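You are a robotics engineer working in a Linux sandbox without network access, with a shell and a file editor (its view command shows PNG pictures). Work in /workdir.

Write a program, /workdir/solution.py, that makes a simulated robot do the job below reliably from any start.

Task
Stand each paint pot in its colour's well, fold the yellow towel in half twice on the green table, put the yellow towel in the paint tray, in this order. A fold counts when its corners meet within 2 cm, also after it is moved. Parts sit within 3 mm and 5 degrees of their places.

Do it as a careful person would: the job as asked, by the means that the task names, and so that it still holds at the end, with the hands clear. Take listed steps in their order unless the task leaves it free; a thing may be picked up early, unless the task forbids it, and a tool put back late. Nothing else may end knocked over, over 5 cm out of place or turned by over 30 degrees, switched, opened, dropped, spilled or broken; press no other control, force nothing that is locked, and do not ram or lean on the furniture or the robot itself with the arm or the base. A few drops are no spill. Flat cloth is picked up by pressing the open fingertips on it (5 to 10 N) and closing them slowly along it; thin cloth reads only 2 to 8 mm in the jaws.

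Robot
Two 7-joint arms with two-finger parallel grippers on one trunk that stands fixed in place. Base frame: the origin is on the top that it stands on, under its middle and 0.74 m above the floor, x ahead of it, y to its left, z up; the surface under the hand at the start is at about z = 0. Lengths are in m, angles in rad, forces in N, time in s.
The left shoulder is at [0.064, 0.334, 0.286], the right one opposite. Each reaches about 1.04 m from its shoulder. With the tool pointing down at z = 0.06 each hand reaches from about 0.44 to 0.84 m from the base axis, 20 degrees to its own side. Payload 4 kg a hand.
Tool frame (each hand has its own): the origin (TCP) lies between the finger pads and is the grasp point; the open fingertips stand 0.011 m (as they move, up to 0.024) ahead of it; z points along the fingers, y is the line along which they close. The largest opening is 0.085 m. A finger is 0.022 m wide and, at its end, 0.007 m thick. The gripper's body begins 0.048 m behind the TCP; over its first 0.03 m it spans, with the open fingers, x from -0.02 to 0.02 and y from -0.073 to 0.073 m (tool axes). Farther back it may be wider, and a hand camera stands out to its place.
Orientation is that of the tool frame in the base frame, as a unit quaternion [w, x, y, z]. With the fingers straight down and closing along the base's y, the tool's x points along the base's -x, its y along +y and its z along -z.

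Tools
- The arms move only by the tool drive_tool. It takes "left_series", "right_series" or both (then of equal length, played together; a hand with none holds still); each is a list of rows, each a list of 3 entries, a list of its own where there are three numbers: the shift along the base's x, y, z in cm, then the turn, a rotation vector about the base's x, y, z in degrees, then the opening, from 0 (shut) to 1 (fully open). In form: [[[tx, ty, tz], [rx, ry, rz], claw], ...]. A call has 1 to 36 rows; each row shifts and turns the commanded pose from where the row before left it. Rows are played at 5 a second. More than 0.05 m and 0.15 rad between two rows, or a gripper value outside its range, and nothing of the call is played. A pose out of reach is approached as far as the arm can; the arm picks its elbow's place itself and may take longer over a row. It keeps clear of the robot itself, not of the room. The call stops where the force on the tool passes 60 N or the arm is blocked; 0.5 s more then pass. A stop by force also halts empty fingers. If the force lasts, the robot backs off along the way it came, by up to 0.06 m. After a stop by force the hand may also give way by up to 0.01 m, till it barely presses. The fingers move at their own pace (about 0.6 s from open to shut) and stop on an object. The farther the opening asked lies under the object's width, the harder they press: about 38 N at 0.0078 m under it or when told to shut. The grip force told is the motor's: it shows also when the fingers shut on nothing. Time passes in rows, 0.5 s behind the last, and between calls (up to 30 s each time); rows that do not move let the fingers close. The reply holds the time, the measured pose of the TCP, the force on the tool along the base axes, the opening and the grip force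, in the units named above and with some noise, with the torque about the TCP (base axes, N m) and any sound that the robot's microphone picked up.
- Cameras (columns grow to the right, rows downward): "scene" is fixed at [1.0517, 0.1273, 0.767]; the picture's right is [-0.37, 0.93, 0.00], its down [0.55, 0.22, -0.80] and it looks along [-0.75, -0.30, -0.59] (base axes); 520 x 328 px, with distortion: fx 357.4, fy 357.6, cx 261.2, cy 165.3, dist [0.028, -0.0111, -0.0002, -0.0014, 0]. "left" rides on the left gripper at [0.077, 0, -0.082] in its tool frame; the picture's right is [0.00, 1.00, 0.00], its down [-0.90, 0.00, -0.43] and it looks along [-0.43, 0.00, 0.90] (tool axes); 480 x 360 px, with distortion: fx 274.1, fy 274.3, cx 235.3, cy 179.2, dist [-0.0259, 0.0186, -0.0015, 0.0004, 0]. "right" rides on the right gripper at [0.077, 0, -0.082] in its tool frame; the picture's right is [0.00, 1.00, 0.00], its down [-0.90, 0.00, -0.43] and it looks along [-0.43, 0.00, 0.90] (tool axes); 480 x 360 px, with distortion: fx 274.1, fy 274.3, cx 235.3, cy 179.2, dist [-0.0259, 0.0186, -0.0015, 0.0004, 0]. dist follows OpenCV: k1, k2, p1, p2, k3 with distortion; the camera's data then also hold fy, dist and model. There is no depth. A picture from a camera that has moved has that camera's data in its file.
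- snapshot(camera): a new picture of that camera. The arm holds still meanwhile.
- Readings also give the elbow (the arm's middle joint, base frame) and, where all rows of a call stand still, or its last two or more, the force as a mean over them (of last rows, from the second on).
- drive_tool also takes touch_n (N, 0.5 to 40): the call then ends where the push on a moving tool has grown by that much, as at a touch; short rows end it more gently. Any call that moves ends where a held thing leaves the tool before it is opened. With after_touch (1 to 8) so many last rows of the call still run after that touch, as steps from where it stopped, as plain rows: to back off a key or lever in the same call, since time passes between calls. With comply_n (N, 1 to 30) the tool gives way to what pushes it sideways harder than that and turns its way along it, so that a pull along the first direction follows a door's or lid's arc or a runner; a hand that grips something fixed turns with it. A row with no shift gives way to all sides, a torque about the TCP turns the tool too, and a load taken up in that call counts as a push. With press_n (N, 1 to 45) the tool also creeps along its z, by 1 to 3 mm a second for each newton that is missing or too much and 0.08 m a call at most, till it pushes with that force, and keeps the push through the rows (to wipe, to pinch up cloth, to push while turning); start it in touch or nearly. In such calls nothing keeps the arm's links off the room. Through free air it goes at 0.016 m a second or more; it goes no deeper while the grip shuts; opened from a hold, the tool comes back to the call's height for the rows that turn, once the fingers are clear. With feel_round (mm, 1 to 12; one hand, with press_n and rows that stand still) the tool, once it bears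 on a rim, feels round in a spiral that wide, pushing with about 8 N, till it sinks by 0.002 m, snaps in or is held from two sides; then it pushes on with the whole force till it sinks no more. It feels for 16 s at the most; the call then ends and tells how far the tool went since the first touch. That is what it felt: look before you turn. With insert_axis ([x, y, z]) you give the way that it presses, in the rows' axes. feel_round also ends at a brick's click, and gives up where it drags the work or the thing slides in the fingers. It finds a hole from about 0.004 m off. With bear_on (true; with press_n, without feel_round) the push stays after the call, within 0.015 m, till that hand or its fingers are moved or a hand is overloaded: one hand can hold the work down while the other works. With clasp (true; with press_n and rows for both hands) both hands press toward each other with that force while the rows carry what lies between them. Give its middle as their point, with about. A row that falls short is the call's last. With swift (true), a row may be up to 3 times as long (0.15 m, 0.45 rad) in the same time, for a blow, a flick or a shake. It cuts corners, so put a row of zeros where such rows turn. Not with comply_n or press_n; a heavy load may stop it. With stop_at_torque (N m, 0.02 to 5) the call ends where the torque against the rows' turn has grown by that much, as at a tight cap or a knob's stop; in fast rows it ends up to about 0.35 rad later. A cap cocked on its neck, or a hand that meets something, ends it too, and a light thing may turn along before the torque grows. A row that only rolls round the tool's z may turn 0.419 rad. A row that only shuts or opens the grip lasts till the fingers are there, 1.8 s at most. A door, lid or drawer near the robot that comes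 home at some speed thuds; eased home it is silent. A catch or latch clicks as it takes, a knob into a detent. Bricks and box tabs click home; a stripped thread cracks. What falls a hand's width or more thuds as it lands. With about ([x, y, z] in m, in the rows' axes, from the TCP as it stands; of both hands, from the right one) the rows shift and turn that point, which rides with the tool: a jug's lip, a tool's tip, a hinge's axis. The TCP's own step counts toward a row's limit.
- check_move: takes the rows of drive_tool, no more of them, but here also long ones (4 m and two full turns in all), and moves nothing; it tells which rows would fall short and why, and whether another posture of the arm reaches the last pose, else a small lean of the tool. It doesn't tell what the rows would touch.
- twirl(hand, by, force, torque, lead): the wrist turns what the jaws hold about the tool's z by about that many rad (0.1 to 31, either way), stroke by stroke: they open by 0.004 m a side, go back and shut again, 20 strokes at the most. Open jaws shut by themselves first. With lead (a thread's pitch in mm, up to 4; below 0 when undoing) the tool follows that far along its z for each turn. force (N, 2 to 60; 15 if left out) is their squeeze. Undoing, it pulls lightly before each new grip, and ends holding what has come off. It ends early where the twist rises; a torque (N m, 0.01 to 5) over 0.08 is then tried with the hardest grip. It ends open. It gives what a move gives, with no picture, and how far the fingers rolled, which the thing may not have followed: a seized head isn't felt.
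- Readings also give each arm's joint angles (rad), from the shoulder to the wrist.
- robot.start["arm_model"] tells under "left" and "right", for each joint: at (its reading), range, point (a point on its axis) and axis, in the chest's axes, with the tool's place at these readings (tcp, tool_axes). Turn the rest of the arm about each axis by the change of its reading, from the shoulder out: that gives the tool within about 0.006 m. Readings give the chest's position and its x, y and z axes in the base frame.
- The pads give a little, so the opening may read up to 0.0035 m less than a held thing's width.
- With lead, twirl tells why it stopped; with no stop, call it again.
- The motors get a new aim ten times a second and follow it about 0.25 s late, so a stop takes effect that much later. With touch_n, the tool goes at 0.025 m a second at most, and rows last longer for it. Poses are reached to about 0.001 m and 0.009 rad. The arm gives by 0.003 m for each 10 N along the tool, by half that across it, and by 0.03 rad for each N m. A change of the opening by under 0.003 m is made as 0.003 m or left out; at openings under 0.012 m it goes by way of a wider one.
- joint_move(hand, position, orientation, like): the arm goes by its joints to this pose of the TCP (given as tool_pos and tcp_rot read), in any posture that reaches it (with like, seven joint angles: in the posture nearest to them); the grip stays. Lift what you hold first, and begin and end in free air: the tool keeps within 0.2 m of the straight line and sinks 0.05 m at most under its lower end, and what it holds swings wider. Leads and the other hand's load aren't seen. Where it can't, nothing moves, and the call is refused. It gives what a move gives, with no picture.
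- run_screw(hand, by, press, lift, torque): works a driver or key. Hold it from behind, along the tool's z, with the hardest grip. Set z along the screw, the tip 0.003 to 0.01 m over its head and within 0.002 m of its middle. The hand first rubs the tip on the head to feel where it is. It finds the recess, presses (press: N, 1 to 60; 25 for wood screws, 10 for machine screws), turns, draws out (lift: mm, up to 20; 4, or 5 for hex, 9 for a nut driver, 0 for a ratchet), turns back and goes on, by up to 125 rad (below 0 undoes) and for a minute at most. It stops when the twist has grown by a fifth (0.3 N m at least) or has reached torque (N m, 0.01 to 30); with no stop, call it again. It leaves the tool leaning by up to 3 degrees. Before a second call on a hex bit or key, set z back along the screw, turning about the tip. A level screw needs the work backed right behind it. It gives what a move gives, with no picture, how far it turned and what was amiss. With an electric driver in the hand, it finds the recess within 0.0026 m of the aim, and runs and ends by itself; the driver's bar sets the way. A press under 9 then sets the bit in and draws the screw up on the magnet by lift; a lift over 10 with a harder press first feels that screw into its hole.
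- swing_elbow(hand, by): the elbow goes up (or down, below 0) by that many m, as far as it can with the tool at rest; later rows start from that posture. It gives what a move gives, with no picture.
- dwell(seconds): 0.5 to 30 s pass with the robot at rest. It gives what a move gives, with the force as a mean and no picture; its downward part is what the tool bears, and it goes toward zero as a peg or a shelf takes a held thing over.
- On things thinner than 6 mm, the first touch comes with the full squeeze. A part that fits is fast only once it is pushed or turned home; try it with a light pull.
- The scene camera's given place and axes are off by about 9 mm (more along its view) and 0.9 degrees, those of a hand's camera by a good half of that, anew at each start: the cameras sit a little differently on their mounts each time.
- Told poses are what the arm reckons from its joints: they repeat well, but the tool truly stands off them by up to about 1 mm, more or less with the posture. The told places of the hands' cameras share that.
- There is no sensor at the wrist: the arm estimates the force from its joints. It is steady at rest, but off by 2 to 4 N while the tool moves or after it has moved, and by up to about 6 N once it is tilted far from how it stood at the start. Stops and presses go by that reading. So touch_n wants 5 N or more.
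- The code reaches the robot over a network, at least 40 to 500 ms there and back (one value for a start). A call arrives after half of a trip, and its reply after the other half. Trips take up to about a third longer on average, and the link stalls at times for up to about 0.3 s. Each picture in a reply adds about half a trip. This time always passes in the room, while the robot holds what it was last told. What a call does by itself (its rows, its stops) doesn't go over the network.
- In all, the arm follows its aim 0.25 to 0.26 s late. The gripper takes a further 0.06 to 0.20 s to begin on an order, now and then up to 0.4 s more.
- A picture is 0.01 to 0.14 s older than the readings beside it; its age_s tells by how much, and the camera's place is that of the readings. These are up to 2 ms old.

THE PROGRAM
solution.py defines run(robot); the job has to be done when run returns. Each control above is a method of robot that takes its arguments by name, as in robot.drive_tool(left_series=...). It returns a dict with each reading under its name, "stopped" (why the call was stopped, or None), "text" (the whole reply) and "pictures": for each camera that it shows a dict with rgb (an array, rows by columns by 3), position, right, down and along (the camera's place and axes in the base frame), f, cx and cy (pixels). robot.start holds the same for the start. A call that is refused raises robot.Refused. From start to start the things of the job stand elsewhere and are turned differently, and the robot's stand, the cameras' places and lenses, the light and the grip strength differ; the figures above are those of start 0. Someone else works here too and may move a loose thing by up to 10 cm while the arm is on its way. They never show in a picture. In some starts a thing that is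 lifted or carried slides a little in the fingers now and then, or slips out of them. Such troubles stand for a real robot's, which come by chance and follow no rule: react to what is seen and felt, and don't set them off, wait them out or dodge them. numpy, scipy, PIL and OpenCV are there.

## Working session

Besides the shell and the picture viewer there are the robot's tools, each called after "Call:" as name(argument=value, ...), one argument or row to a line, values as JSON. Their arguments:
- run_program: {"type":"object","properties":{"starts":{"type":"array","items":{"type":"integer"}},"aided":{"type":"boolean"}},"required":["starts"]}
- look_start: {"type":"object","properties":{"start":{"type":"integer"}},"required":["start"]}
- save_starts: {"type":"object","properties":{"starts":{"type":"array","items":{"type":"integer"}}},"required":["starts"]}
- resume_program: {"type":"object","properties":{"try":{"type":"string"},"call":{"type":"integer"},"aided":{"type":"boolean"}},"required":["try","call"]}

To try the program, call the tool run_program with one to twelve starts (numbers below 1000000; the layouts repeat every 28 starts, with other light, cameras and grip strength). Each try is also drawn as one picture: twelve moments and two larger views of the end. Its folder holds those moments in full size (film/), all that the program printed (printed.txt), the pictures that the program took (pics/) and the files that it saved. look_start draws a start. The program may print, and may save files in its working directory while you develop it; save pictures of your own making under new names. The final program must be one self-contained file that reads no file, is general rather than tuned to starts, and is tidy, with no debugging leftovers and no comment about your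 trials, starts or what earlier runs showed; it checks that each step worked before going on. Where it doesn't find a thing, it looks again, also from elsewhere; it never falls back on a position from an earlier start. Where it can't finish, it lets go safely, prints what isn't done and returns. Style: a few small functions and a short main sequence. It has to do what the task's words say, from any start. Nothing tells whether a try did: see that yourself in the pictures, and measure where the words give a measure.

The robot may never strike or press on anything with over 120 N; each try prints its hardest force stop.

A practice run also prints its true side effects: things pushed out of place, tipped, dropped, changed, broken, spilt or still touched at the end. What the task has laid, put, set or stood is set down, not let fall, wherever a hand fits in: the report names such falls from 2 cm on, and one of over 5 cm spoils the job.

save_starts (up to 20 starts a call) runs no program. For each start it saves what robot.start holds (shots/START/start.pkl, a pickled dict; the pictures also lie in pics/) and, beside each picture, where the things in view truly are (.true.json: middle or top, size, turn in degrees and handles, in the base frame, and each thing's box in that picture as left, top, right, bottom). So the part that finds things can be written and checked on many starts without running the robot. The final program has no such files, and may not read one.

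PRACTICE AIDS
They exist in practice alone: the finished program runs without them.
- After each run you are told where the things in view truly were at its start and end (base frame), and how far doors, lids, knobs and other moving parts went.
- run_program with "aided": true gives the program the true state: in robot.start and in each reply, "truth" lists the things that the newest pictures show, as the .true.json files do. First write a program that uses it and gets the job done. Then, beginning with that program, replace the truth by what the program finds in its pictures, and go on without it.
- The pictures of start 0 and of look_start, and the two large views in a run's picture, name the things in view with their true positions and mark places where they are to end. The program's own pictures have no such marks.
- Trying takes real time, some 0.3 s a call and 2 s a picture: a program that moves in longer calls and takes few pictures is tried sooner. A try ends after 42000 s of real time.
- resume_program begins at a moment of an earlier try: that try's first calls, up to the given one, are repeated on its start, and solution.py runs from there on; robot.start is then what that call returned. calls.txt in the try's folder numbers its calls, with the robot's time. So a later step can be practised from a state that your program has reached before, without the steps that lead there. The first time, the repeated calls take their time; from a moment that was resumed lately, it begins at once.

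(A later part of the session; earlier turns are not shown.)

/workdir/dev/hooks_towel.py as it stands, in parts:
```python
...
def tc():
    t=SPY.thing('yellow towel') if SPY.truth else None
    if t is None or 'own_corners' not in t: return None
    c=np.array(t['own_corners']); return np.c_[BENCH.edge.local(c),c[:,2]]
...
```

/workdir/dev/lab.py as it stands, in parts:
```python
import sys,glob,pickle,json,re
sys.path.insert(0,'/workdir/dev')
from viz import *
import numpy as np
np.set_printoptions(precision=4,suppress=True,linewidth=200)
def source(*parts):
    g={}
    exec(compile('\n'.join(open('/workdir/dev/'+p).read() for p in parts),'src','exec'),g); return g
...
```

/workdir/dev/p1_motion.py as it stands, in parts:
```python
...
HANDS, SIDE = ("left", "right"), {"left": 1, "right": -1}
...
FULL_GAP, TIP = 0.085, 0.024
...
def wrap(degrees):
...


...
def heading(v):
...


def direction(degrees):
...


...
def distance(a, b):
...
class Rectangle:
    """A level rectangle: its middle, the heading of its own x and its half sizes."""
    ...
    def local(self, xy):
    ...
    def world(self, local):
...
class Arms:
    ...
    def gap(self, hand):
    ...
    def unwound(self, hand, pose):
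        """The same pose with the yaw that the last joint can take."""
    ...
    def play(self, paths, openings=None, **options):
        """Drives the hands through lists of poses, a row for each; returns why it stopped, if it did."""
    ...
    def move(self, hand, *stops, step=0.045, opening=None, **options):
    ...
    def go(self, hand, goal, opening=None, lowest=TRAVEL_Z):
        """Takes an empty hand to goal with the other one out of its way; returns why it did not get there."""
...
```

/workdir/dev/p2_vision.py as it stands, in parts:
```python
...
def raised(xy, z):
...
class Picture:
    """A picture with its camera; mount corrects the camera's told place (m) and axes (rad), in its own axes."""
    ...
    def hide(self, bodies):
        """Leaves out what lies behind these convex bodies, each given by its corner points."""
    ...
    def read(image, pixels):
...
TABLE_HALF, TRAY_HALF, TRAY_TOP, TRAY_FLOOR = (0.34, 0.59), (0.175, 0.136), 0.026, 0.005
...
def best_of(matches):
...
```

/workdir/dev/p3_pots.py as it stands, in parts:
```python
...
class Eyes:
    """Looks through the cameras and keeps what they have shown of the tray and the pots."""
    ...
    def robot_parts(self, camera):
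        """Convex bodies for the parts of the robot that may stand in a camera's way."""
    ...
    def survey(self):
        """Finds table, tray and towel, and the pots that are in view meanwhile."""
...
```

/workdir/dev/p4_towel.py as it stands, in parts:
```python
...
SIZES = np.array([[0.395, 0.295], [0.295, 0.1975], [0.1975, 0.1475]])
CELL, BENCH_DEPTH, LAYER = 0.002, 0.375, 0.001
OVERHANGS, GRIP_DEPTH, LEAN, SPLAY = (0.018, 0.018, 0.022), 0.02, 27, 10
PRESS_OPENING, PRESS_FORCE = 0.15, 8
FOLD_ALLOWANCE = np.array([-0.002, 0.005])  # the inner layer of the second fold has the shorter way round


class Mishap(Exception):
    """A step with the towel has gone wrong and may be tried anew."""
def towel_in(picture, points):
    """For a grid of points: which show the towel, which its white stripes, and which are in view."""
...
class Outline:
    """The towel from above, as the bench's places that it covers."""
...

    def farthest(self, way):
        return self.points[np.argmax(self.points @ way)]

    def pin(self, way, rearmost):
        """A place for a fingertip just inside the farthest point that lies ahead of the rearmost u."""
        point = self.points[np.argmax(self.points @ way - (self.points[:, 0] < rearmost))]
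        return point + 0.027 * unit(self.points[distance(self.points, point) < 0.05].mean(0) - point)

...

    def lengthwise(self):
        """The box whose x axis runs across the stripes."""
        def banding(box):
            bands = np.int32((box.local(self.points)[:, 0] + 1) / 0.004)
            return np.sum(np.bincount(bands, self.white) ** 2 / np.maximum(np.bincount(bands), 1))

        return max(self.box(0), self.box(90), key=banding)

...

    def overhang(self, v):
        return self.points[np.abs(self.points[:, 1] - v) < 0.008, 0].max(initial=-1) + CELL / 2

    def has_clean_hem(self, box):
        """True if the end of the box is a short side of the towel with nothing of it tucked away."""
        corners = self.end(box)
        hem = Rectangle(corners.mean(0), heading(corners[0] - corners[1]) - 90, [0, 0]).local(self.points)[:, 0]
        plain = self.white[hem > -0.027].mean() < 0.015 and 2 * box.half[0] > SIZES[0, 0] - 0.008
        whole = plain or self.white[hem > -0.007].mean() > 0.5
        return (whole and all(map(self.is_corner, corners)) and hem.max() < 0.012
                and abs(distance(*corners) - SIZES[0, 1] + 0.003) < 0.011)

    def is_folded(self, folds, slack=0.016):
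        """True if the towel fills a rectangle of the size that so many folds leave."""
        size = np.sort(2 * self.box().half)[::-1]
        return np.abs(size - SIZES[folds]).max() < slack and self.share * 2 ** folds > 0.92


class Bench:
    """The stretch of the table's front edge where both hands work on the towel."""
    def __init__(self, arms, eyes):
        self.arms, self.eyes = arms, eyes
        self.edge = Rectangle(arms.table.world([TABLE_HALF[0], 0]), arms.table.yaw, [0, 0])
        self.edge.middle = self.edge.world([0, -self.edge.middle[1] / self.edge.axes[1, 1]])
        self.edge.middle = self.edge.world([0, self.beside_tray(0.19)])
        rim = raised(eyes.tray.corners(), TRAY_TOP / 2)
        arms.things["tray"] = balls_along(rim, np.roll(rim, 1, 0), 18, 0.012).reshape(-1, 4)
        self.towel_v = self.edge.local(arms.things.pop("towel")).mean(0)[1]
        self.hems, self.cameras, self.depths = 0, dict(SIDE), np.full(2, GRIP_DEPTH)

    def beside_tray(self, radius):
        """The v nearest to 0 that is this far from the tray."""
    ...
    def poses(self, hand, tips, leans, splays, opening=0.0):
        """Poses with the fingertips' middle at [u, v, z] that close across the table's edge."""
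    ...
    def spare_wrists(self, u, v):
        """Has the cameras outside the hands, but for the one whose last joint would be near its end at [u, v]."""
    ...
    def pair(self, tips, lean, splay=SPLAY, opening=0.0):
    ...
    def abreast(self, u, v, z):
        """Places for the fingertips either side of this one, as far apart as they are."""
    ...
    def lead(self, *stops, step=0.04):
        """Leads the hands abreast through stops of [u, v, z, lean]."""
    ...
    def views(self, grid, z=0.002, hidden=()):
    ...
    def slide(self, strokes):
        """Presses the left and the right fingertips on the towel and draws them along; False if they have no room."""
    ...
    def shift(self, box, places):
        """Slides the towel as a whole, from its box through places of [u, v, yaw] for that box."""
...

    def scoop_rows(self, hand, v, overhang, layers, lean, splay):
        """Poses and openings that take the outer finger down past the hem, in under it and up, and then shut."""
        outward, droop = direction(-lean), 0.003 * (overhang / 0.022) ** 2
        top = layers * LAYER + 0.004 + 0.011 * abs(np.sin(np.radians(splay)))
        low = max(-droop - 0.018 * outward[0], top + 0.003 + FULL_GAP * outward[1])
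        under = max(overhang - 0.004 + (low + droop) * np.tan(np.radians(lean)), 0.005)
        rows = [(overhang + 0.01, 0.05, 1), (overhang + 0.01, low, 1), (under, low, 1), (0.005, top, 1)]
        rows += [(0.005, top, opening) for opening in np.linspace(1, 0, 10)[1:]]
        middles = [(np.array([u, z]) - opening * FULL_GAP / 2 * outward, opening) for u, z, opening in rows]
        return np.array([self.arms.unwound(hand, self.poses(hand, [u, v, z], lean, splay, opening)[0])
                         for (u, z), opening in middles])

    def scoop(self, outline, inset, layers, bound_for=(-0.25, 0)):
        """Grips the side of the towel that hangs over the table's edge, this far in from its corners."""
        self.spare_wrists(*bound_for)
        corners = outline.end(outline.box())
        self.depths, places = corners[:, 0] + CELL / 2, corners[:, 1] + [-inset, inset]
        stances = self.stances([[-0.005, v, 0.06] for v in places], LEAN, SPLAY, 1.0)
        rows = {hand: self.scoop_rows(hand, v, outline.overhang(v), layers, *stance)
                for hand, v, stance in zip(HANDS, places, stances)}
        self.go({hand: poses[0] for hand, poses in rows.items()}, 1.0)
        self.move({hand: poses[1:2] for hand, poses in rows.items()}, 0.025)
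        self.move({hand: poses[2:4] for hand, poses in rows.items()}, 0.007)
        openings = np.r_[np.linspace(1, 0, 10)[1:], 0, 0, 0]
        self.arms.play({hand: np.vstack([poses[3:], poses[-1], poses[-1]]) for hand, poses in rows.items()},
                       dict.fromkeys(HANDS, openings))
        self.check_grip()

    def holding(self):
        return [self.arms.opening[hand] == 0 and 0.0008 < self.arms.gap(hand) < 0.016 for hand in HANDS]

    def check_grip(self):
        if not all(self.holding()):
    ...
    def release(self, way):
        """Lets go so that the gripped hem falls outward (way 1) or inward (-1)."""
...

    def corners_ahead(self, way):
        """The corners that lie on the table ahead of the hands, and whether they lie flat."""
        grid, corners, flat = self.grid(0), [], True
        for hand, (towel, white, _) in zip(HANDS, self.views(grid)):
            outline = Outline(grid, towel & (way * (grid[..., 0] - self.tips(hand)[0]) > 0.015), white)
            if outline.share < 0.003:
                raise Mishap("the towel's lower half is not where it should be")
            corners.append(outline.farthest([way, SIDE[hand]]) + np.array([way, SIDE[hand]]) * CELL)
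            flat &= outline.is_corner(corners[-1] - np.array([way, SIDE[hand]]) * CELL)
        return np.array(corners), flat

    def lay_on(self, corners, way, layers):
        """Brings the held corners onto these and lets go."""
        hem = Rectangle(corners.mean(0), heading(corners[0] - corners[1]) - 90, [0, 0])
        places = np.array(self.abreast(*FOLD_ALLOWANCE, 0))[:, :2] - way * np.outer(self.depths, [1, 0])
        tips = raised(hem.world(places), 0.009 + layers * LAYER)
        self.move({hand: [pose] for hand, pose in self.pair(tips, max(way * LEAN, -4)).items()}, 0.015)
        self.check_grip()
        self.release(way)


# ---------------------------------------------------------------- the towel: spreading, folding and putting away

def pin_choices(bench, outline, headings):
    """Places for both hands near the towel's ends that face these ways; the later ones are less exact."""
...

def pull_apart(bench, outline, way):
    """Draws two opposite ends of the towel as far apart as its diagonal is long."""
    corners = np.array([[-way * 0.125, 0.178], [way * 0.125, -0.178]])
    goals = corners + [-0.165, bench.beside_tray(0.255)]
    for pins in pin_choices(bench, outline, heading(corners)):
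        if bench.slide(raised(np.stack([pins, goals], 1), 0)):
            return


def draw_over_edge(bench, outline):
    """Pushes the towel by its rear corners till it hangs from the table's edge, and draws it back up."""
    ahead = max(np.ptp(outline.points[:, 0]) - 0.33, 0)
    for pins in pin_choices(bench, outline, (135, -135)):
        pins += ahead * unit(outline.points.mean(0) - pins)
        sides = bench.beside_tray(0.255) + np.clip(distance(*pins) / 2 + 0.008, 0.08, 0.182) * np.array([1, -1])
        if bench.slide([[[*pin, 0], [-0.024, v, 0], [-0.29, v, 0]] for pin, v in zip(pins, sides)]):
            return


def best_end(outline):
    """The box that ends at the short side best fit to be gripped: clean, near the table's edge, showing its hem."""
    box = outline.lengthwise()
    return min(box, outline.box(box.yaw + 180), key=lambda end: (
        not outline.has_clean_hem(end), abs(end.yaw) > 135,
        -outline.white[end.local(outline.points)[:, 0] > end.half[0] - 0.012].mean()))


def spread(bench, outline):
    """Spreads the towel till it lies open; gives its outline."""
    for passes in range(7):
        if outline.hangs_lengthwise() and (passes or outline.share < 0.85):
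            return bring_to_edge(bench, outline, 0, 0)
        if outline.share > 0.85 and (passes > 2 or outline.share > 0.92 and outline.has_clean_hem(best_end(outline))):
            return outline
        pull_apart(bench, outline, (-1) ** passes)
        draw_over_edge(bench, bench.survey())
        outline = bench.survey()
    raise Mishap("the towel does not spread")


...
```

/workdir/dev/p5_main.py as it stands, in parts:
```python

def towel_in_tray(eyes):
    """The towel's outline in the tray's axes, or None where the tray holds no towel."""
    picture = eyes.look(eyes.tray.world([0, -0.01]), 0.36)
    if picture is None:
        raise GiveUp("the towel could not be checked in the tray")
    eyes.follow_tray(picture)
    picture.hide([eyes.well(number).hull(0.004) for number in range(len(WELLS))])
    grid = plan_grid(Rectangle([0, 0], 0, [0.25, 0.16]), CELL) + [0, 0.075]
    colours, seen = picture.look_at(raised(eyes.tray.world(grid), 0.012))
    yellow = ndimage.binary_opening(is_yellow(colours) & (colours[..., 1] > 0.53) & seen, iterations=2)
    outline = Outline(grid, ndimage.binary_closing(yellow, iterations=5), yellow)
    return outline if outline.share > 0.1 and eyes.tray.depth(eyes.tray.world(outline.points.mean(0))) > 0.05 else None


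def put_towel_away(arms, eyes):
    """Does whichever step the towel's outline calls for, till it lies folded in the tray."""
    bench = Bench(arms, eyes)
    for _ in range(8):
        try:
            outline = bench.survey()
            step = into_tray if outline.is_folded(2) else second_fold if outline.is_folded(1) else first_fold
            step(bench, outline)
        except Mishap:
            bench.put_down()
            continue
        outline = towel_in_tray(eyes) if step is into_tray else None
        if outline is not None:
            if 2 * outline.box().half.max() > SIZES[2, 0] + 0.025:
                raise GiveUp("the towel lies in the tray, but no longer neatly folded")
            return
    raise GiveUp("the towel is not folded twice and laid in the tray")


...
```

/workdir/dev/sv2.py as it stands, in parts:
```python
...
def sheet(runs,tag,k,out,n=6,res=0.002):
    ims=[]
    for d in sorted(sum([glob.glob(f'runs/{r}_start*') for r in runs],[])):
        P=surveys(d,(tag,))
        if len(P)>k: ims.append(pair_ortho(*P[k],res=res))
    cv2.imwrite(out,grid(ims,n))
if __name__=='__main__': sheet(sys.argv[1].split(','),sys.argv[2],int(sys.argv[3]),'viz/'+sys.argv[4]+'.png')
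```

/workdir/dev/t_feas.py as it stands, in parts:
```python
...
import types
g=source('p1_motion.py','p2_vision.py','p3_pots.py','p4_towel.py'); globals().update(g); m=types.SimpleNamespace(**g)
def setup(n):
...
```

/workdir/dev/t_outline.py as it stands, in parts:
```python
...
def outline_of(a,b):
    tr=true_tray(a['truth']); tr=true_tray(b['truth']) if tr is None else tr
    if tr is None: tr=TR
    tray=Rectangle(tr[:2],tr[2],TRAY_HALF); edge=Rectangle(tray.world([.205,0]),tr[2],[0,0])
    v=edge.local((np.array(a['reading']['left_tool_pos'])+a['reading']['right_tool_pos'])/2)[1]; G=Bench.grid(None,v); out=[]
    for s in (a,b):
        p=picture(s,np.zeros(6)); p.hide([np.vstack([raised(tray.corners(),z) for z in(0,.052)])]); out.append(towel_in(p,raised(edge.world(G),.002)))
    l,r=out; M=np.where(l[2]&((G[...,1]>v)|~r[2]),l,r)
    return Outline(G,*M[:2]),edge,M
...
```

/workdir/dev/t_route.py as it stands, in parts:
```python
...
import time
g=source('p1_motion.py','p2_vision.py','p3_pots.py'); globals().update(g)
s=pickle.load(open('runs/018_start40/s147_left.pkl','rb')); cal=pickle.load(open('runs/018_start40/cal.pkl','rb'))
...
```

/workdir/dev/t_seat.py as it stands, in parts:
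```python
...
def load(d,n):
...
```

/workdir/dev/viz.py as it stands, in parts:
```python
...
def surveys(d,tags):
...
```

```bash
cd /workdir; python3 - <<'E'
p='dev/p4_towel.py'; s=open(p).read()
def cut(a,b,new):
    global s
    i=s.index(a); j=s.index(b,i); s=s[:i]+new+s[j:]
def rep(a,b):
    global s
    assert s.count(a)==1,a; s=s.replace(a,b)
rep("CELL, BENCH_DEPTH, LAYER = 0.002, 0.375, 0.001","CELL, LAYER = 0.002, 0.001")
rep("FOLD_ALLOWANCE = np.array([-0.002, 0.005])  # the inner layer of the second fold has the shorter way round\n",
"""# The lower half gives way as a fold is laid, and the inner layer of the second fold has the shorter way round.
FOLD_ALLOWANCES = {1: (0.001, 0.004), 2: (-0.005, 0.005)}
""")
cut("    def farthest(self, way):","    def pin(self","")
cut("    def lengthwise(self):","    def overhang(self",'''    def hem(self, yaws):
        """The box behind the longest straight side that runs along the stripes and faces one of these ways, or None."""
        found = []
        for yaw in yaws:
            frame = Rectangle([0, 0], yaw, [0, 0])
            x, y = frame.local(self.points).T
            rim = y[x > x.max() - 0.01]
            if np.ptp(rim) > 0.2:
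                box = Rectangle(frame.world([x.max() - 0.1, (rim.min() + rim.max()) / 2]), wrap(yaw), [0.1, np.ptp(rim) / 2])
                near = (x > x.max() - 0.1) & (y > rim.min()) & (y < rim.max())
                bands, white = np.int32((x.max() - x[near]) / 0.004), self.white[near]
                stripes = np.bincount(bands, white) / np.maximum(np.bincount(bands), 1)
                if stripes[bands].var() > 0.4 * white.var() and near.sum() * CELL ** 2 > 0.09 * np.ptp(rim):
                    found.append((len(rim), box))
        return best_of(found)[1]

    def end(self, box):
        """The left and the right corner at the end of a box."""
        points = box.local(self.points)
        points = points[points[:, 0] > points[:, 0].max() - 0.05]
        return box.world([points[np.argmax(points @ [1.5, SIDE[hand]])] for hand in HANDS])

    def corner(self, way):
        """Where the two sides meet that face the signs of way, and how far the cloth falls short of that."""
        points = self.points * way
        tip = points[np.argmax(points.sum(1))]
        corner = np.array([points[np.abs(tip[1 - k] - points[:, 1 - k] - 0.035) < 0.015, k].max(initial=tip[k])
                           for k in (0, 1)])
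        return (corner + CELL / 2) * way, distance(points, corner).min()

''')
cut("    def has_clean_hem(self, box):","    def is_folded",'''    def has_clean_hem(self, box):
        """True if the end of the box is a short side of the towel with nothing of it tucked away."""
        corners = self.end(box)
        hem = Rectangle(corners.mean(0), heading(corners[0] - corners[1]) - 90, [0, 0]).local(self.points)[:, 0]
        whole = self.white[hem > -0.025].mean() < 0.03 or self.white[hem > -0.007].mean() > 0.5
        return whole and all(map(self.is_corner, corners)) and abs(distance(*corners) - SIZES[0, 1] + 0.003) < 0.012

''')
rep("self.hems, self.cameras, self.depths = 0, dict(SIDE), np.full(2, GRIP_DEPTH)","self.folds, self.hems, self.cameras, self.depths = 0, 0, dict(SIDE), np.full(2, GRIP_DEPTH)")
cut("    def scoop_rows(self","    def holding(self)",'''    def scoop_rows(self, hand, v, overhang, layers, lean, splay):
        """Poses and openings that take the outer finger down past the hem, in under it and up, and then shut."""
        outward = direction(-lean)
        droop = max(0.003 * (overhang / 0.022) ** 2, 1.5 * (OVERHANGS[0] - overhang))
        top = layers * LAYER + 0.004 + 0.011 * abs(np.sin(np.radians(splay)))
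        low = max(-droop - 0.018 * outward[0], top + 0.003 + FULL_GAP * outward[1])
        under = max(overhang - 0.004 + (low + droop) * np.tan(np.radians(lean)), 0.005)
        beyond = max(overhang, OVERHANGS[0]) + 0.01
        rows = [(beyond, 0.05, 1), (beyond, low, 1), (under, low, 1), (0.005, top, 1)]
        rows += [(0.005, top, opening) for opening in np.linspace(1, 0, 10)[1:]]
        middles = [(np.array([u, z]) - opening * FULL_GAP / 2 * outward, opening) for u, z, opening in rows]
        return np.array([self.arms.unwound(hand, self.poses(hand, [u, v, z], lean, splay, opening)[0])
                         for (u, z), opening in middles])

    def scoop(self, outline, inset, bound_for=(-0.25, 0)):
        """Grips the side of the towel that hangs over the table's edge, this far in from its corners."""
        self.spare_wrists(*bound_for)
        places = outline.end(self.edge_box)[:, 1] + [-inset, inset]
        overhangs = np.array([outline.overhang(v) for v in places])
        self.depths = np.maximum(overhangs, 0.015) - 0.002
        stances = self.stances([[-0.005, v, 0.06] for v in places], LEAN, SPLAY, 1.0)
        rows = {hand: self.scoop_rows(hand, v, overhang, 2 ** self.folds, *stance)
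                for hand, v, overhang, stance in zip(HANDS, places, overhangs, stances)}
        self.go({hand: poses[0] for hand, poses in rows.items()}, 1.0)
        self.move({hand: poses[1:2] for hand, poses in rows.items()}, 0.025)
        self.move({hand: poses[2:4] for hand, poses in rows.items()}, 0.007)
        openings = np.r_[np.linspace(1, 0, 10)[1:], 0, 0, 0]
        self.arms.play({hand: np.vstack([poses[3:], poses[-1], poses[-1]]) for hand, poses in rows.items()},
                       dict.fromkeys(HANDS, openings))
        self.check_grip()

''')
s=s.replace("outline.end(self.edge_box)","outline.end(OUTWARD)")
rep("PRESS_OPENING, PRESS_FORCE = 0.15, 8\n","PRESS_OPENING, PRESS_FORCE = 0.15, 8\nOUTWARD = Rectangle([0, 0], 0, [0, 0])\n")
cut("    def corners_ahead(self, way):","# ---------------------------------------------------------------- the towel: spreading",'''    def corners_ahead(self, way):
        """The corners that lie on the table ahead of the hands, and by how much the worse one is turned in."""
        grid, corners = self.grid(0), []
        for hand, (towel, white, _) in zip(HANDS, self.views(grid)):
            outline = Outline(grid, towel & (way * (grid[..., 0] - self.tips(hand)[0]) > 0.015), white)
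            if outline.share < 0.003:
                raise Mishap("the towel's lower half is not where it should be")
            corners.append(outline.corner(np.array([way, SIDE[hand]])))
        return np.array([corner for corner, _ in corners]), max(missing for _, missing in corners)

    def lay_on(self, corners, way):
        """Brings the held corners onto these and lets go."""
        self.folds += 1
        hem = Rectangle(corners.mean(0), heading(corners[0] - corners[1]) - 90, [0, 0])
        places = np.array(self.abreast(*FOLD_ALLOWANCES[self.folds], 0))[:, :2] - way * np.outer(self.depths, [1, 0])
        tips = raised(hem.world(places), 0.009 + self.folds * LAYER)
        self.move({hand: [pose] for hand, pose in self.pair(tips, max(way * LEAN, -4)).items()}, 0.015)
        self.check_grip()
        self.release(way)


''')
cut("def pull_apart(bench","def draw_over_edge",'''def pull_apart(bench, outline, way, turn):
    """Draws two opposite ends of the towel as far apart as its diagonal is long, turning it by about so much."""
    corners = np.array([[-way * 0.125, 0.178], [way * 0.125, -0.178]])
    after = Rectangle([-0.165, bench.beside_tray(0.255)], heading(corners[0]), [0, 0])
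    for pins in pin_choices(bench, outline, heading(corners) - turn):
        before = Rectangle(pins.mean(0), heading(pins[0] - pins[1]), [0, 0])
        hanging = np.mean(after.world(before.local(outline.points))[:, 0] > 0)
        if hanging < 0.2 and bench.slide(raised(np.stack([pins, after.middle + corners], 1), 0)):
            return


''')
cut("def best_end(outline):","def towel_in_tray",'''def haul_in(bench, outline):
    """Draws what hangs over the table's edge back onto the table; gives the outline."""
    for _ in range(4):
        over = outline.points[outline.points[:, 0] > -0.004, 1]
        if len(over) == 0 or np.ptp(over) < 0.14:
            break
        middle, half = (over.min() + over.max()) / 2, np.ptp(over) / 2
        if not bench.slide([[[-0.035, middle + side, 0], [-0.115, bench.beside_tray(half + 0.04) + side, 0]]
                            for side in (half - 0.02, 0.02 - half)]):
            break
        outline = bench.survey()
    return outline


def turning(bench, box, length):
    """Places that turn a box towards the table's edge, about the middle of a towel of this length behind its end."""
    radius = np.hypot(length / 2, box.half[1])
    spot = [-min(radius, 0.21), bench.beside_tray(radius + 0.01)]
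    return [[*spot + (length / 2 - box.half[0]) * direction(yaw), yaw]
            for yaw in box.yaw - np.clip(box.yaw, -103, 103) * np.linspace(0, 1, 8)]


def front_of(outline, box):
    """The towel's farthest places outward, a little in from either corner at the end of a box."""
    return np.array([[outline.overhang(v), v] for v in outline.end(box)[:, 1] + [-0.025, 0.025]])


def push_to_edge(bench, box, front):
    """Slides the towel till the places at its front lie just over the table's edge."""
    box = Rectangle(box.middle, heading(front[0] - front[1]) - 90, box.half)
    u, v = box.local(front).mean(0)
    bench.shift(box, [[OVERHANGS[bench.folds] - u, -v, 0]])


def offer_hem(bench, outline, hem):
    """Slides a hem of the open towel just over the table's edge; gives the outline and whether the hem is clean."""
    for _ in range(5):
        yaw, clean = 0, outline.has_clean_hem(hem)
        if abs(hem.yaw) > 25:
            places = turning(bench, hem, SIZES[0, 0])
            yaw = places[-1][2]
            bench.shift(hem, places)
        else:
            push_to_edge(bench, hem, front_of(outline, hem))
        outline = bench.survey()
        overhangs = front_of(outline, OUTWARD)[:, 0]
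        if abs(hem.yaw) < 12 and 0.008 < overhangs.min() and 0.012 < overhangs.max() < 0.025:
            return outline, clean
        outline = haul_in(bench, outline)
        hem = outline.hem(yaw + np.arange(-30, 31, 2))
        if hem is None:
            break
    raise Mishap("the hem does not come to the table's edge")


def spread(bench, outline):
    """Spreads the towel till a hem lies straight and can be offered to the hands."""
    for passes in range(6):
        outline = haul_in(bench, outline)
        hem = outline.hem(range(-30, 31, 2)) or outline.hem(range(-100 - 20 * passes, 101 + 20 * passes, 2))
        if hem is not None:
            with suppress(Mishap):
                return offer_hem(bench, outline, hem)
            outline = haul_in(bench, bench.survey())
        pull_apart(bench, outline, -(-1) ** passes, -70 if outline.share < 0.35 and passes % 2 == 0 else 0)
        draw_over_edge(bench, bench.survey())
        outline = bench.survey()
    raise Mishap("the towel does not spread")


def bring_to_edge(bench, outline, yaw):
    """Slides the side of the folded towel that faces yaw just over the table's edge; gives the outline."""
    overhang, full_length = OVERHANGS[bench.folds], SIZES[bench.folds, 0] + 2 * CELL
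    for _ in range(7):
        box = outline.box(yaw)
        yaw, front = 0, front_of(outline, box)
        if abs(box.yaw) > 25:
            places = turning(bench, box, 2 * box.half[0])
            yaw = places[-1][2]
            bench.shift(box, places + [[overhang - box.half[0], 0, 0]] * int(abs(yaw) < 1))
        elif abs(front[:, 1].mean()) < 0.02 and np.abs(front[:, 0] - overhang).max() < 0.0055:
            return outline
        elif (front[:, 0].max() > 0 and front[:, 0].min() < 0.012
              and box.middle[0] - box.half[0] > overhang - full_length + 0.006):
            bench.shift(box, [[overhang - full_length + box.half[0], 0, 0]])  # the rest hangs out of sight
        else:
            push_to_edge(bench, box, front)
        outline = bench.survey()
    raise Mishap("the towel does not come to the table's edge")


def first_fold(bench, outline):
    """Takes the towel by a hem, lets it hang, draws it back onto the table and folds it forward if it is smooth."""
    outline, clean = spread(bench, outline)
    bench.scoop(outline, 0.03)
    free = SIZES[0, 0] - GRIP_DEPTH
    bench.lead((0, 0, 0.05, LEAN / 2))
    for _ in range(2):
        bench.lead((-0.03, 0, 0.7 * free, 0), (0, 0, free + 0.01, 0), (0.035, 0, free, 0), (0.035, 0, free - 0.06, 0))
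        bench.lead((-0.12, 0, 0.26, 0), (-0.29, 0, 0.19, 10), (-0.27, 0, 0.145, 10), (-0.19, 0, 0.13, 10),
                   (-0.125, 0, 0.085, 10))
        bench.hangs += 1
        if not clean and bench.hangs < 6:
            break
        corners, missing = bench.corners_ahead(1)
        flaw = max(missing, abs(distance(*corners) - SIZES[0, 1]), abs(corners[:, 0].mean() + 0.036) - 0.008)
        if flaw < 0.011 + 0.0015 * bench.hangs:
            bench.hems = 0
            return bench.lay_on(corners, 1)
    raise Mishap("the towel is not smooth yet and has to be taken by its other hem")


def second_fold(bench, outline):
    """Turns the towel so that its hems lie to the left, and folds the side at the table's edge backward."""
    bench.scoop(bring_to_edge(bench, outline, bench.hems - 90), 0.015)
    bench.lead((0.01, 0, 0.04, LEAN), (0.03, 0, 0.11, 10), (-0.03, 0, 0.115, 0), (-0.095, 0, 0.08, 0), step=0.025)
    bench.lay_on(bench.corners_ahead(-1)[0], -1)


def into_tray(bench, outline):
    """Turns the hems to the table's edge, carries the towel by them and lays it along the tray."""
    (u, v), free = bench.edge.local(bench.eyes.tray.world([0, 0.02])), SIZES[2, 0] - GRIP_DEPTH
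    bench.scoop(bring_to_edge(bench, outline, bench.hems), 0.015, (u - 0.1, v))
    end = u + SIZES[2, 0] / 2 - GRIP_DEPTH
    bench.lead((0, 0, 0.05, LEAN / 2), (-0.04, 0, 0.15, 0),
               *np.linspace((-0.08, 0, 0.25, 0), (end - free - 0.02, v, 0.25, 0), 5), step=0.03)
    bench.check_grip()
    bench.lead((end - free - 0.02, v, free + 0.03, 0), (end - free + 0.04, v, free - 0.02, 0),
               (end - 0.05, v, 0.07, 15), (end, v, 0.018, LEAN), step=0.025)
    bench.release(1)


''')
rep("self.folds, self.hems, self.cameras, self.depths = 0, 0, dict(SIDE), np.full(2, GRIP_DEPTH)",
    "self.folds = self.hangs = self.hems = 0\n        self.cameras, self.depths = dict(SIDE), np.full(2, GRIP_DEPTH)")
open(p,'w').write(s)
p='dev/p5_main.py'; s=open(p).read()
rep("""    for _ in range(8):
        try:
            outline = bench.survey()
            step = into_tray if outline.is_folded(2) else second_fold if outline.is_folded(1) else first_fold
""","""    for _ in range(12):
        try:
            outline = bench.survey()
            bench.folds = max((folds for folds in range(1, bench.folds + 1) if outline.is_folded(folds)), default=0)
            step = (first_fold, second_fold, into_tray)[bench.folds]
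""")
open(p,'w').write(s)
E
cat > dev/t_hem.py <<'E'
from lab import *
import time
g=source('p1_motion.py','p2_vision.py','p3_pots.py','p4_towel.py'); globals().update(g)
def pic(s,cal):
    class A(Arms):
        def __init__(a): a.reading=s['reading']; a.opening={k:min(1,a.gap(k)/FULL_GAP) for k in HANDS}; a.things={}
    e=Eyes(A()); return Picture(s['pic'],cal['mounts'].get(s['camera']),e.robot_parts(s['camera']))
def outline_of(a,b,cal):
    tray=Rectangle(cal['tray'][:2],cal['tray'][2],TRAY_HALF); edge=Rectangle(cal['edge'][:2],cal['edge'][2],[0,0])
    v=edge.local((np.array(a['reading']['left_tool_pos'])+a['reading']['right_tool_pos'])/2)[1]; G=Bench.grid(None,v); out=[]
    for s in (a,b):
        p=pic(s,cal); p.hide([np.vstack([raised(tray.corners(),z) for z in(0,.052)])]); out.append(towel_in(p,raised(edge.world(G),.002)))
    l,r=out; M=np.where(l[2]&((G[...,1]>v)|~r[2]),l,r)
    t=towel(b) or towel(a); c=np.array(t['own_corners']) if t else np.zeros((4,3))
    return G,M,np.c_[edge.local(c),c[:,2]]
def collect(runs,tags,out):
    D=[]
    for d in sorted(sum([glob.glob(f'runs/{r}_start*') for r in runs],[])):
        try: cal=pickle.load(open(d+'/bench.pkl','rb'))
        except Exception: continue
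        for a,b in surveys(d,tags):
            G,M,c=outline_of(a,b,cal); D.append(dict(name=d[5:].replace('_start',':')+':'+a['file'].split('/')[-1][1:4],tag=a['tag'],v=G[0,G.shape[1]//2,1],M=np.packbits(M[:2]),shape=M[:2].shape,c=c))
    pickle.dump(D,open(out,'wb')); print(len(D))
def outl(e):
    M=np.unpackbits(e['M'])[:np.prod(e['shape'])].reshape(e['shape']).astype(bool); return Outline(Bench.grid(None,e['v']),*M),M
if __name__=='__main__': collect(['017','018'],('pull_apart','draw_over_edge','bring_to_edge'),'/tmp/outl.pkl')
E
time python3 dev/t_hem.py
```

```text
584Traceback (most recent call last):
  File "<stdin>", line 122, in <module>
  File "<stdin>", line 4, in cut
ValueError: substring not found

real	0m40.268s
user	0m40.547s
sys	0m0.885s
```

```bash
ls -t /tmp/bash_jobs.$UID/ | head -3; d=$(ls -td /tmp/bash_jobs.$UID/* | sed -n 2p); ls $d
```

```text
408f5cb88d73
687448973eea
pid
rc
stderr
stdout
waiter
```

```bash
cd /workdir; cat > /tmp/patch4.py <<'E'
p='dev/p4_towel.py'; s=open('dev/p4_v018.py').read()
def cut(a,b,new):
    global s
    i=s.index(a); j=s.index(b,i) if b else len(s); s=s[:i]+new+s[j:]
def rep(a,b):
    global s
    assert s.count(a)==1,a; s=s.replace(a,b)
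rep("CELL, BENCH_DEPTH, LAYER = 0.002, 0.375, 0.001","CELL, LAYER = 0.002, 0.001")
rep("FOLD_ALLOWANCE = np.array([-0.002, 0.005])  # the inner layer of the second fold has the shorter way round\n",
"""OUTWARD = Rectangle([0, 0], 0, [0, 0])
# The lower half gives way as a fold is laid, and the inner layer of the second fold has the shorter way round.
FOLD_ALLOWANCES = {1: (0.001, 0.004), 2: (-0.005, 0.005)}
""")
cut("    def farthest(self, way):","    def pin(self","")
cut("    def lengthwise(self):","    def overhang(self",'''    def hem(self, yaws):
        """The box behind the longest straight side that runs along the stripes and faces one of these ways, or None."""
        found = []
        for yaw in yaws:
            frame = Rectangle([0, 0], yaw, [0, 0])
            x, y = frame.local(self.points).T
            rim = y[x > x.max() - 0.01]
            if np.ptp(rim) > 0.2:
                near = (x > x.max() - 0.1) & (y > rim.min()) & (y < rim.max())
                bands, white = np.int32((x.max() - x[near]) / 0.004), self.white[near]
                stripes = np.bincount(bands, white) / np.maximum(np.bincount(bands), 1)
                if stripes[bands].var() > 0.4 * white.var() and near.sum() * CELL ** 2 > 0.09 * np.ptp(rim):
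                    middle = frame.world([x.max() - 0.1, (rim.min() + rim.max()) / 2])
                    found.append((len(rim), Rectangle(middle, wrap(yaw), [0.1, np.ptp(rim) / 2])))
        return best_of(found)[1]

    def end(self, box):
        """The left and the right corner at the end of a box."""
        points = box.local(self.points)
        points = points[points[:, 0] > points[:, 0].max() - 0.14]
        return box.world([points[np.argmax(points @ [1.5, SIDE[hand]])] for hand in HANDS])

    def corner(self, way):
        """Where the two sides meet that face the signs of way, and how far the cloth falls short of that."""
        points = self.points * way
        tip = points[np.argmax(points.sum(1))]
        corner = np.array([points[np.abs(tip[1 - k] - points[:, 1 - k] - 0.035) < 0.015, k].max(initial=tip[k])
                           for k in (0, 1)])
        return (corner + CELL / 2) * way, distance(points, corner).min()

''')
cut("    def has_clean_hem(self, box):","    def is_folded",'''    def has_clean_hem(self, box):
        """True if the end of the box is a short side of the towel with nothing of it tucked away."""
        corners = self.end(box)
        hem = Rectangle(corners.mean(0), heading(corners[0] - corners[1]) - 90, [0, 0]).local(self.points)[:, 0]
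        whole = self.white[hem > -0.025].mean() < 0.03 or self.white[hem > -0.007].mean() > 0.5
        return whole and all(map(self.is_corner, corners)) and abs(distance(*corners) - SIZES[0, 1] + 0.003) < 0.012

''')
rep("self.hems, self.cameras, self.depths = 0, dict(SIDE), np.full(2, GRIP_DEPTH)",
    "self.folds = self.hangs = self.hems = 0\n        self.cameras, self.depths = dict(SIDE), np.full(2, GRIP_DEPTH)")
cut("    def scoop_rows(self","    def holding(self)",'''    def scoop_rows(self, hand, v, overhang, lean, splay):
        """Poses and openings that take the outer finger down past the hem, in under it and up, and then shut."""
        outward, beyond = direction(-lean), max(overhang, OVERHANGS[0]) + 0.01
        droop = max(0.003 * (overhang / 0.022) ** 2, 1.5 * (OVERHANGS[0] - overhang))
        top = 2 ** self.folds * LAYER + 0.004 + 0.011 * abs(np.sin(np.radians(splay)))
        low = max(-droop - 0.018 * outward[0], top + 0.003 + FULL_GAP * outward[1])
        under = max(overhang - 0.004 + (low + droop) * np.tan(np.radians(lean)), 0.005)
        rows = [(beyond, 0.05, 1), (beyond, low, 1), (under, low, 1), (0.005, top, 1)]
        rows += [(0.005, top, opening) for opening in np.linspace(1, 0, 10)[1:]]
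        middles = [(np.array([u, z]) - opening * FULL_GAP / 2 * outward, opening) for u, z, opening in rows]
        return np.array([self.arms.unwound(hand, self.poses(hand, [u, v, z], lean, splay, opening)[0])
                         for (u, z), opening in middles])

    def scoop(self, outline, inset, bound_for=(-0.25, 0)):
        """Grips the side of the towel that hangs over the table's edge, this far in from its corners."""
        self.spare_wrists(*bound_for)
        places = outline.end(OUTWARD)[:, 1] + [-inset, inset]
        overhangs = np.array([outline.overhang(v) for v in places])
        self.depths = np.maximum(overhangs, 0.015) - 0.002
        stances = self.stances([[-0.005, v, 0.06] for v in places], LEAN, SPLAY, 1.0)
        rows = {hand: self.scoop_rows(hand, v, overhang, *stance)
                for hand, v, overhang, stance in zip(HANDS, places, overhangs, stances)}
        self.go({hand: poses[0] for hand, poses in rows.items()}, 1.0)
        self.move({hand: poses[1:2] for hand, poses in rows.items()}, 0.025)
        self.move({hand: poses[2:4] for hand, poses in rows.items()}, 0.007)
        openings = np.r_[np.linspace(1, 0, 10)[1:], 0, 0, 0]
        self.arms.play({hand: np.vstack([poses[3:], poses[-1], poses[-1]]) for hand, poses in rows.items()},
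                       dict.fromkeys(HANDS, openings))
        self.check_grip()

''')
cut("    def corners_ahead(self, way):","# ---------------------------------------------------------------- the towel: spreading",'''    def corners_ahead(self, way):
        """The corners that lie on the table ahead of the hands, and by how much the worse one is turned in."""
        grid, corners = self.grid(0), []
        for hand, (towel, white, _) in zip(HANDS, self.views(grid)):
            outline = Outline(grid, towel & (way * (grid[..., 0] - self.tips(hand)[0]) > 0.015), white)
            if outline.share < 0.003:
                raise Mishap("the towel's lower half is not where it should be")
            corners.append(outline.corner(np.array([way, SIDE[hand]])))
        return np.array([corner for corner, _ in corners]), max(missing for _, missing in corners)

    def lay_on(self, corners, way):
        """Brings the held corners onto these and lets go."""
        self.folds += 1
        hem = Rectangle(corners.mean(0), heading(corners[0] - corners[1]) - 90, [0, 0])
        places = np.array(self.abreast(*FOLD_ALLOWANCES[self.folds], 0))[:, :2] - way * np.outer(self.depths, [1, 0])
        tips = raised(hem.world(places), 0.009 + self.folds * LAYER)
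        self.move({hand: [pose] for hand, pose in self.pair(tips, max(way * LEAN, -4)).items()}, 0.015)
        self.check_grip()
        self.release(way)


''')
cut("def pull_apart(bench","def draw_over_edge",'''def pull_apart(bench, outline, way, turn):
    """Draws two opposite ends of the towel as far apart as its diagonal is long, turning it by about so much."""
    corners = np.array([[-way * 0.125, 0.178], [way * 0.125, -0.178]])
    after = Rectangle([-0.165, bench.beside_tray(0.255)], heading(corners[0]), [0, 0])
    for pins in pin_choices(bench, outline, heading(corners) - turn):
        before = Rectangle(pins.mean(0), heading(pins[0] - pins[1]), [0, 0])
        hanging = np.mean(after.world(before.local(outline.points))[:, 0] > 0)
        if hanging < 0.2 and bench.slide(raised(np.stack([pins, after.middle + corners], 1), 0)):
            return


''')
cut("def best_end(outline):",None,'''def haul_in(bench, outline):
    """Draws what hangs over the table's edge back onto the table; gives the outline."""
    for _ in range(4):
        over = outline.points[outline.points[:, 0] > -0.004, 1]
        if len(over) == 0 or np.ptp(over) < 0.14:
            break
        middle, half = (over.min() + over.max()) / 2, np.ptp(over) / 2
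        if not bench.slide([[[-0.035, middle + side, 0], [-0.115, bench.beside_tray(half + 0.04) + side, 0]]
                            for side in (half - 0.02, 0.02 - half)]):
            break
        outline = bench.survey()
    return outline


def turning(bench, box, length):
    """Places that turn a box towards the table's edge, about the middle of a towel of this length behind its end."""
    radius = np.hypot(length / 2, box.half[1])
    spot = [-min(radius, 0.21), bench.beside_tray(radius + 0.01)]
    return [[*spot + (length / 2 - box.half[0]) * direction(yaw), yaw]
            for yaw in box.yaw - np.clip(box.yaw, -103, 103) * np.linspace(0, 1, 8)]


def front_of(outline, box):
    """The towel's farthest places outward, a little in from either corner at the end of a box."""
    return np.array([[outline.overhang(v), v] for v in outline.end(box)[:, 1] + [-0.025, 0.025]])


def push_to_edge(bench, box, front):
    """Slides the towel till the places at its front lie just over the table's edge."""
    box = Rectangle(box.middle, heading(front[0] - front[1]) - 90, box.half)
    u, v = box.local(front).mean(0)
    bench.shift(box, [[OVERHANGS[bench.folds] - u, -v, 0]])


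def offer_hem(bench, outline, hem):
    """Slides a hem of the open towel just over the table's edge; gives the outline and whether the hem is clean."""
    for _ in range(5):
        yaw, clean = 0, outline.has_clean_hem(hem)
        if abs(hem.yaw) > 25:
            places = turning(bench, hem, SIZES[0, 0])
            yaw = places[-1][2]
            bench.shift(hem, places)
        else:
            push_to_edge(bench, hem, front_of(outline, hem))
        outline = bench.survey()
        overhangs = front_of(outline, OUTWARD)[:, 0]
        if abs(hem.yaw) < 12 and 0.008 < overhangs.min() and 0.012 < overhangs.max() < 0.025:
            return outline, clean
        outline = haul_in(bench, outline)
        hem = outline.hem(yaw + np.arange(-30, 31, 2))
        if hem is None:
            break
    raise Mishap("the hem does not come to the table's edge")


def spread(bench, outline):
    """Spreads the towel till a hem lies straight and can be offered to the hands."""
    for passes in range(6):
        outline = haul_in(bench, outline)
        hem = outline.hem(range(-30, 31, 2)) or outline.hem(range(-100 - 20 * passes, 101 + 20 * passes, 2))
        if hem is not None:
            with suppress(Mishap):
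                return offer_hem(bench, outline, hem)
            outline = haul_in(bench, bench.survey())
        pull_apart(bench, outline, -(-1) ** passes, -70 if outline.share < 0.35 and passes % 2 == 0 else 0)
        draw_over_edge(bench, bench.survey())
        outline = bench.survey()
    raise Mishap("the towel does not spread")


def bring_to_edge(bench, outline, yaw):
    """Slides the side of the folded towel that faces yaw just over the table's edge; gives the outline."""
    overhang, full_length = OVERHANGS[bench.folds], SIZES[bench.folds, 0] + 2 * CELL
    for _ in range(7):
        box = outline.box(yaw)
        yaw, front = 0, front_of(outline, box)
        if abs(box.yaw) > 25:
            places = turning(bench, box, 2 * box.half[0])
            yaw = places[-1][2]
            bench.shift(box, places + [[overhang - box.half[0], 0, 0]] * int(abs(yaw) < 1))
        elif abs(front[:, 1].mean()) < 0.02 and np.abs(front[:, 0] - overhang).max() < 0.0055:
            return outline
        elif (front[:, 0].max() > 0 and front[:, 0].min() < 0.012
              and box.middle[0] - box.half[0] > overhang - full_length + 0.006):
            bench.shift(box, [[overhang - full_length + box.half[0], 0, 0]])  # the rest hangs out of sight
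        else:
            push_to_edge(bench, box, front)
        outline = bench.survey()
    raise Mishap("the towel does not come to the table's edge")


def first_fold(bench, outline):
    """Takes the towel by a hem, lets it hang, draws it back onto the table and folds it forward if it is smooth."""
    outline, clean = spread(bench, outline)
    bench.scoop(outline, 0.03)
    free = SIZES[0, 0] - GRIP_DEPTH
    bench.lead((0, 0, 0.05, LEAN / 2))
    for _ in range(2):
        bench.lead((-0.03, 0, 0.7 * free, 0), (0, 0, free + 0.01, 0), (0.035, 0, free, 0), (0.035, 0, free - 0.06, 0))
        bench.lead((-0.12, 0, 0.26, 0), (-0.29, 0, 0.19, 10), (-0.27, 0, 0.145, 10), (-0.19, 0, 0.13, 10),
                   (-0.125, 0, 0.085, 10))
        bench.hangs += 1
        if not clean and bench.hangs < 6:
            break
        corners, missing = bench.corners_ahead(1)
        flaw = max(missing, abs(distance(*corners) - SIZES[0, 1]), abs(corners[:, 0].mean() + 0.036) - 0.008)
        if flaw < 0.011 + 0.0015 * bench.hangs:
            bench.hems = 0
            return bench.lay_on(corners, 1)
    raise Mishap("the towel is not smooth yet and has to be taken by its other hem")


def second_fold(bench, outline):
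    """Turns the towel so that its hems lie to the left, and folds the side at the table's edge backward."""
    bench.scoop(bring_to_edge(bench, outline, bench.hems - 90), 0.015)
    bench.lead((0.01, 0, 0.04, LEAN), (0.03, 0, 0.11, 10), (-0.03, 0, 0.115, 0), (-0.095, 0, 0.08, 0), step=0.025)
    bench.lay_on(bench.corners_ahead(-1)[0], -1)


def into_tray(bench, outline):
    """Turns the hems to the table's edge, carries the towel by them and lays it along the tray."""
    (u, v), free = bench.edge.local(bench.eyes.tray.world([0, 0.02])), SIZES[2, 0] - GRIP_DEPTH
    bench.scoop(bring_to_edge(bench, outline, bench.hems), 0.015, (u - 0.1, v))
    end = u + SIZES[2, 0] / 2 - GRIP_DEPTH
    bench.lead((0, 0, 0.05, LEAN / 2), (-0.04, 0, 0.15, 0),
               *np.linspace((-0.08, 0, 0.25, 0), (end - free - 0.02, v, 0.25, 0), 5), step=0.03)
    bench.check_grip()
    bench.lead((end - free - 0.02, v, free + 0.03, 0), (end - free + 0.04, v, free - 0.02, 0),
               (end - 0.05, v, 0.07, 15), (end, v, 0.018, LEAN), step=0.025)
    bench.release(1)
''')
open(p,'w').write(s)
p='dev/p5_main.py'; s=open(p).read()
rep("""    for _ in range(8):
        try:
            outline = bench.survey()
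            step = into_tray if outline.is_folded(2) else second_fold if outline.is_folded(1) else first_fold
""","""    for _ in range(12):
        try:
            outline = bench.survey()
            bench.folds = max((folds for folds in range(1, bench.folds + 1) if outline.is_folded(folds)), default=0)
            step = (first_fold, second_fold, into_tray)[bench.folds]
""")
open(p,'w').write(s)
E
python3 /tmp/patch4.py
cat > dev/t_hem2.py <<'E'
from t_hem import *
D=pickle.load(open('/tmp/outl.pkl','rb')); rows=[]; t0=time.time()
for e in D:
    o,M=outl(e); c=e['c']
    if o.share<.1: continue
    for yaws in (range(-30,31,2),range(32,180,2),range(-180,-31,2)):
        h=o.hem(yaws)
        if h is None: continue
        ends=o.end(h); k=[int(np.argmin(distance(c[:,:2],p))) for p in ends]; miss=[int(1000*distance(c[i,:2],p)) for i,p in zip(k,ends)]
        hang=(o.points[:,0]>-.004).sum()>0 and np.ptp(o.points[o.points[:,0]>-.004,1])>.14
        hemf=Rectangle(ends.mean(0),heading(ends[0]-ends[1])-90,[0,0]).local(o.points)[:,0]
        rows.append(dict(name=e['name'],tag=e['tag'],share=o.share,yaw=h.yaw,w=2*h.half[1],k=k,miss=miss,z=c[k,2],hang=hang,clean=bool(o.has_clean_hem(h)),d=distance(*ends),plain=o.white[hemf>-.025].mean(),wh=o.white[hemf>-.007].mean(),cor=[round(np.sum(distance(o.points,p)<.02)*CELL**2/(np.pi*.0004),2) for p in ends]))
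pickle.dump(rows,open('/tmp/rows.pkl','wb')); print(len(rows),time.time()-t0)
E
python3 dev/t_hem2.py
```

```text
969 24.5327205657959
```

```bash
cd /workdir; cat > dev/t_hem3.py <<'E'
import pickle,numpy as np,collections
R=[r for r in pickle.load(open('/tmp/rows.pkl','rb')) if r['share']>.56 and not r['hang']]
R=[r for r in R if not (abs(r['yaw'])<40 and r['z'].min()<-.005)]
for r in R: r['true']=sorted(r['k']) in([0,3],[1,2]) and max(r['miss'])<=8; r['pair']=sorted(r['k']) in([0,3],[1,2])
print(len(R),collections.Counter((r['pair'],r['true'],r['clean']) for r in R))
def show(L):
    seen=collections.Counter()
    for r in L:
        key=(r['name'][:6],tuple(r['k']))
        seen[key]+=1
        if seen[key]<=2: print(r['name'],r['tag'][:4],'yaw %d w %.3f d %.3f'%(r['yaw'],r['w'],r['d']),r['k'],r['miss'],'plain %.2f wh %.2f'%(r['plain'],r['wh']),*r['cor'])
print('false clean'); show([r for r in R if r['clean'] and not r['true']])
print('false unclean'); show([r for r in R if not r['clean'] and r['true']])
print('not pair'); show([r for r in R if not r['pair']])
E
python3 dev/t_hem3.py
```

```text
307 Counter({(True, True, True): 155, (True, False, False): 90, (True, False, True): 49, (True, True, False): 13})
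false clean
018:30:188 draw yaw 90 w 0.296 d 0.290 [2, 1] [19, 30] plain 0.64 wh 0.89 0.34 0.34
018:30:196 pull yaw 98 w 0.293 d 0.287 [2, 1] [32, 30] plain 0.61 wh 0.92 0.36 0.32
018:38:199 brin yaw 176 w 0.293 d 0.287 [2, 1] [32, 34] plain 0.58 wh 0.92 0.31 0.32
018:48:198 draw yaw 88 w 0.288 d 0.286 [2, 1] [29, 31] plain 0.65 wh 0.65 0.3 0.31
018:48:206 pull yaw 90 w 0.292 d 0.288 [2, 1] [27, 31] plain 0.64 wh 0.80 0.31 0.31
false unclean
017:52:248 pull yaw 86 w 0.281 d 0.279 [2, 1] [1, 2] plain 0.00 wh 0.00 0.3 0.32
018:32:309 brin yaw -174 w 0.284 d 0.280 [0, 3] [1, 1] plain 0.50 wh 1.00 0.32 0.31
018:32:317 brin yaw -174 w 0.284 d 0.280 [0, 3] [1, 1] plain 0.50 wh 1.00 0.32 0.31
018:35:166 draw yaw 94 w 0.267 d 0.262 [2, 1] [1, 2] plain 0.01 wh 0.01 0.3 0.34
018:45:247 pull yaw 24 w 0.217 d 0.289 [2, 1] [1, 4] plain 0.03 wh 0.00 0.32 0.34
018:45:247 pull yaw 32 w 0.200 d 0.289 [2, 1] [1, 4] plain 0.03 wh 0.00 0.31 0.34
018:48:238 brin yaw -96 w 0.292 d 0.288 [0, 3] [3, 3] plain 0.41 wh 0.97 0.3 0.39
018:48:246 pull yaw -98 w 0.293 d 0.287 [0, 3] [3, 4] plain 0.42 wh 1.00 0.31 0.38
not pair
```

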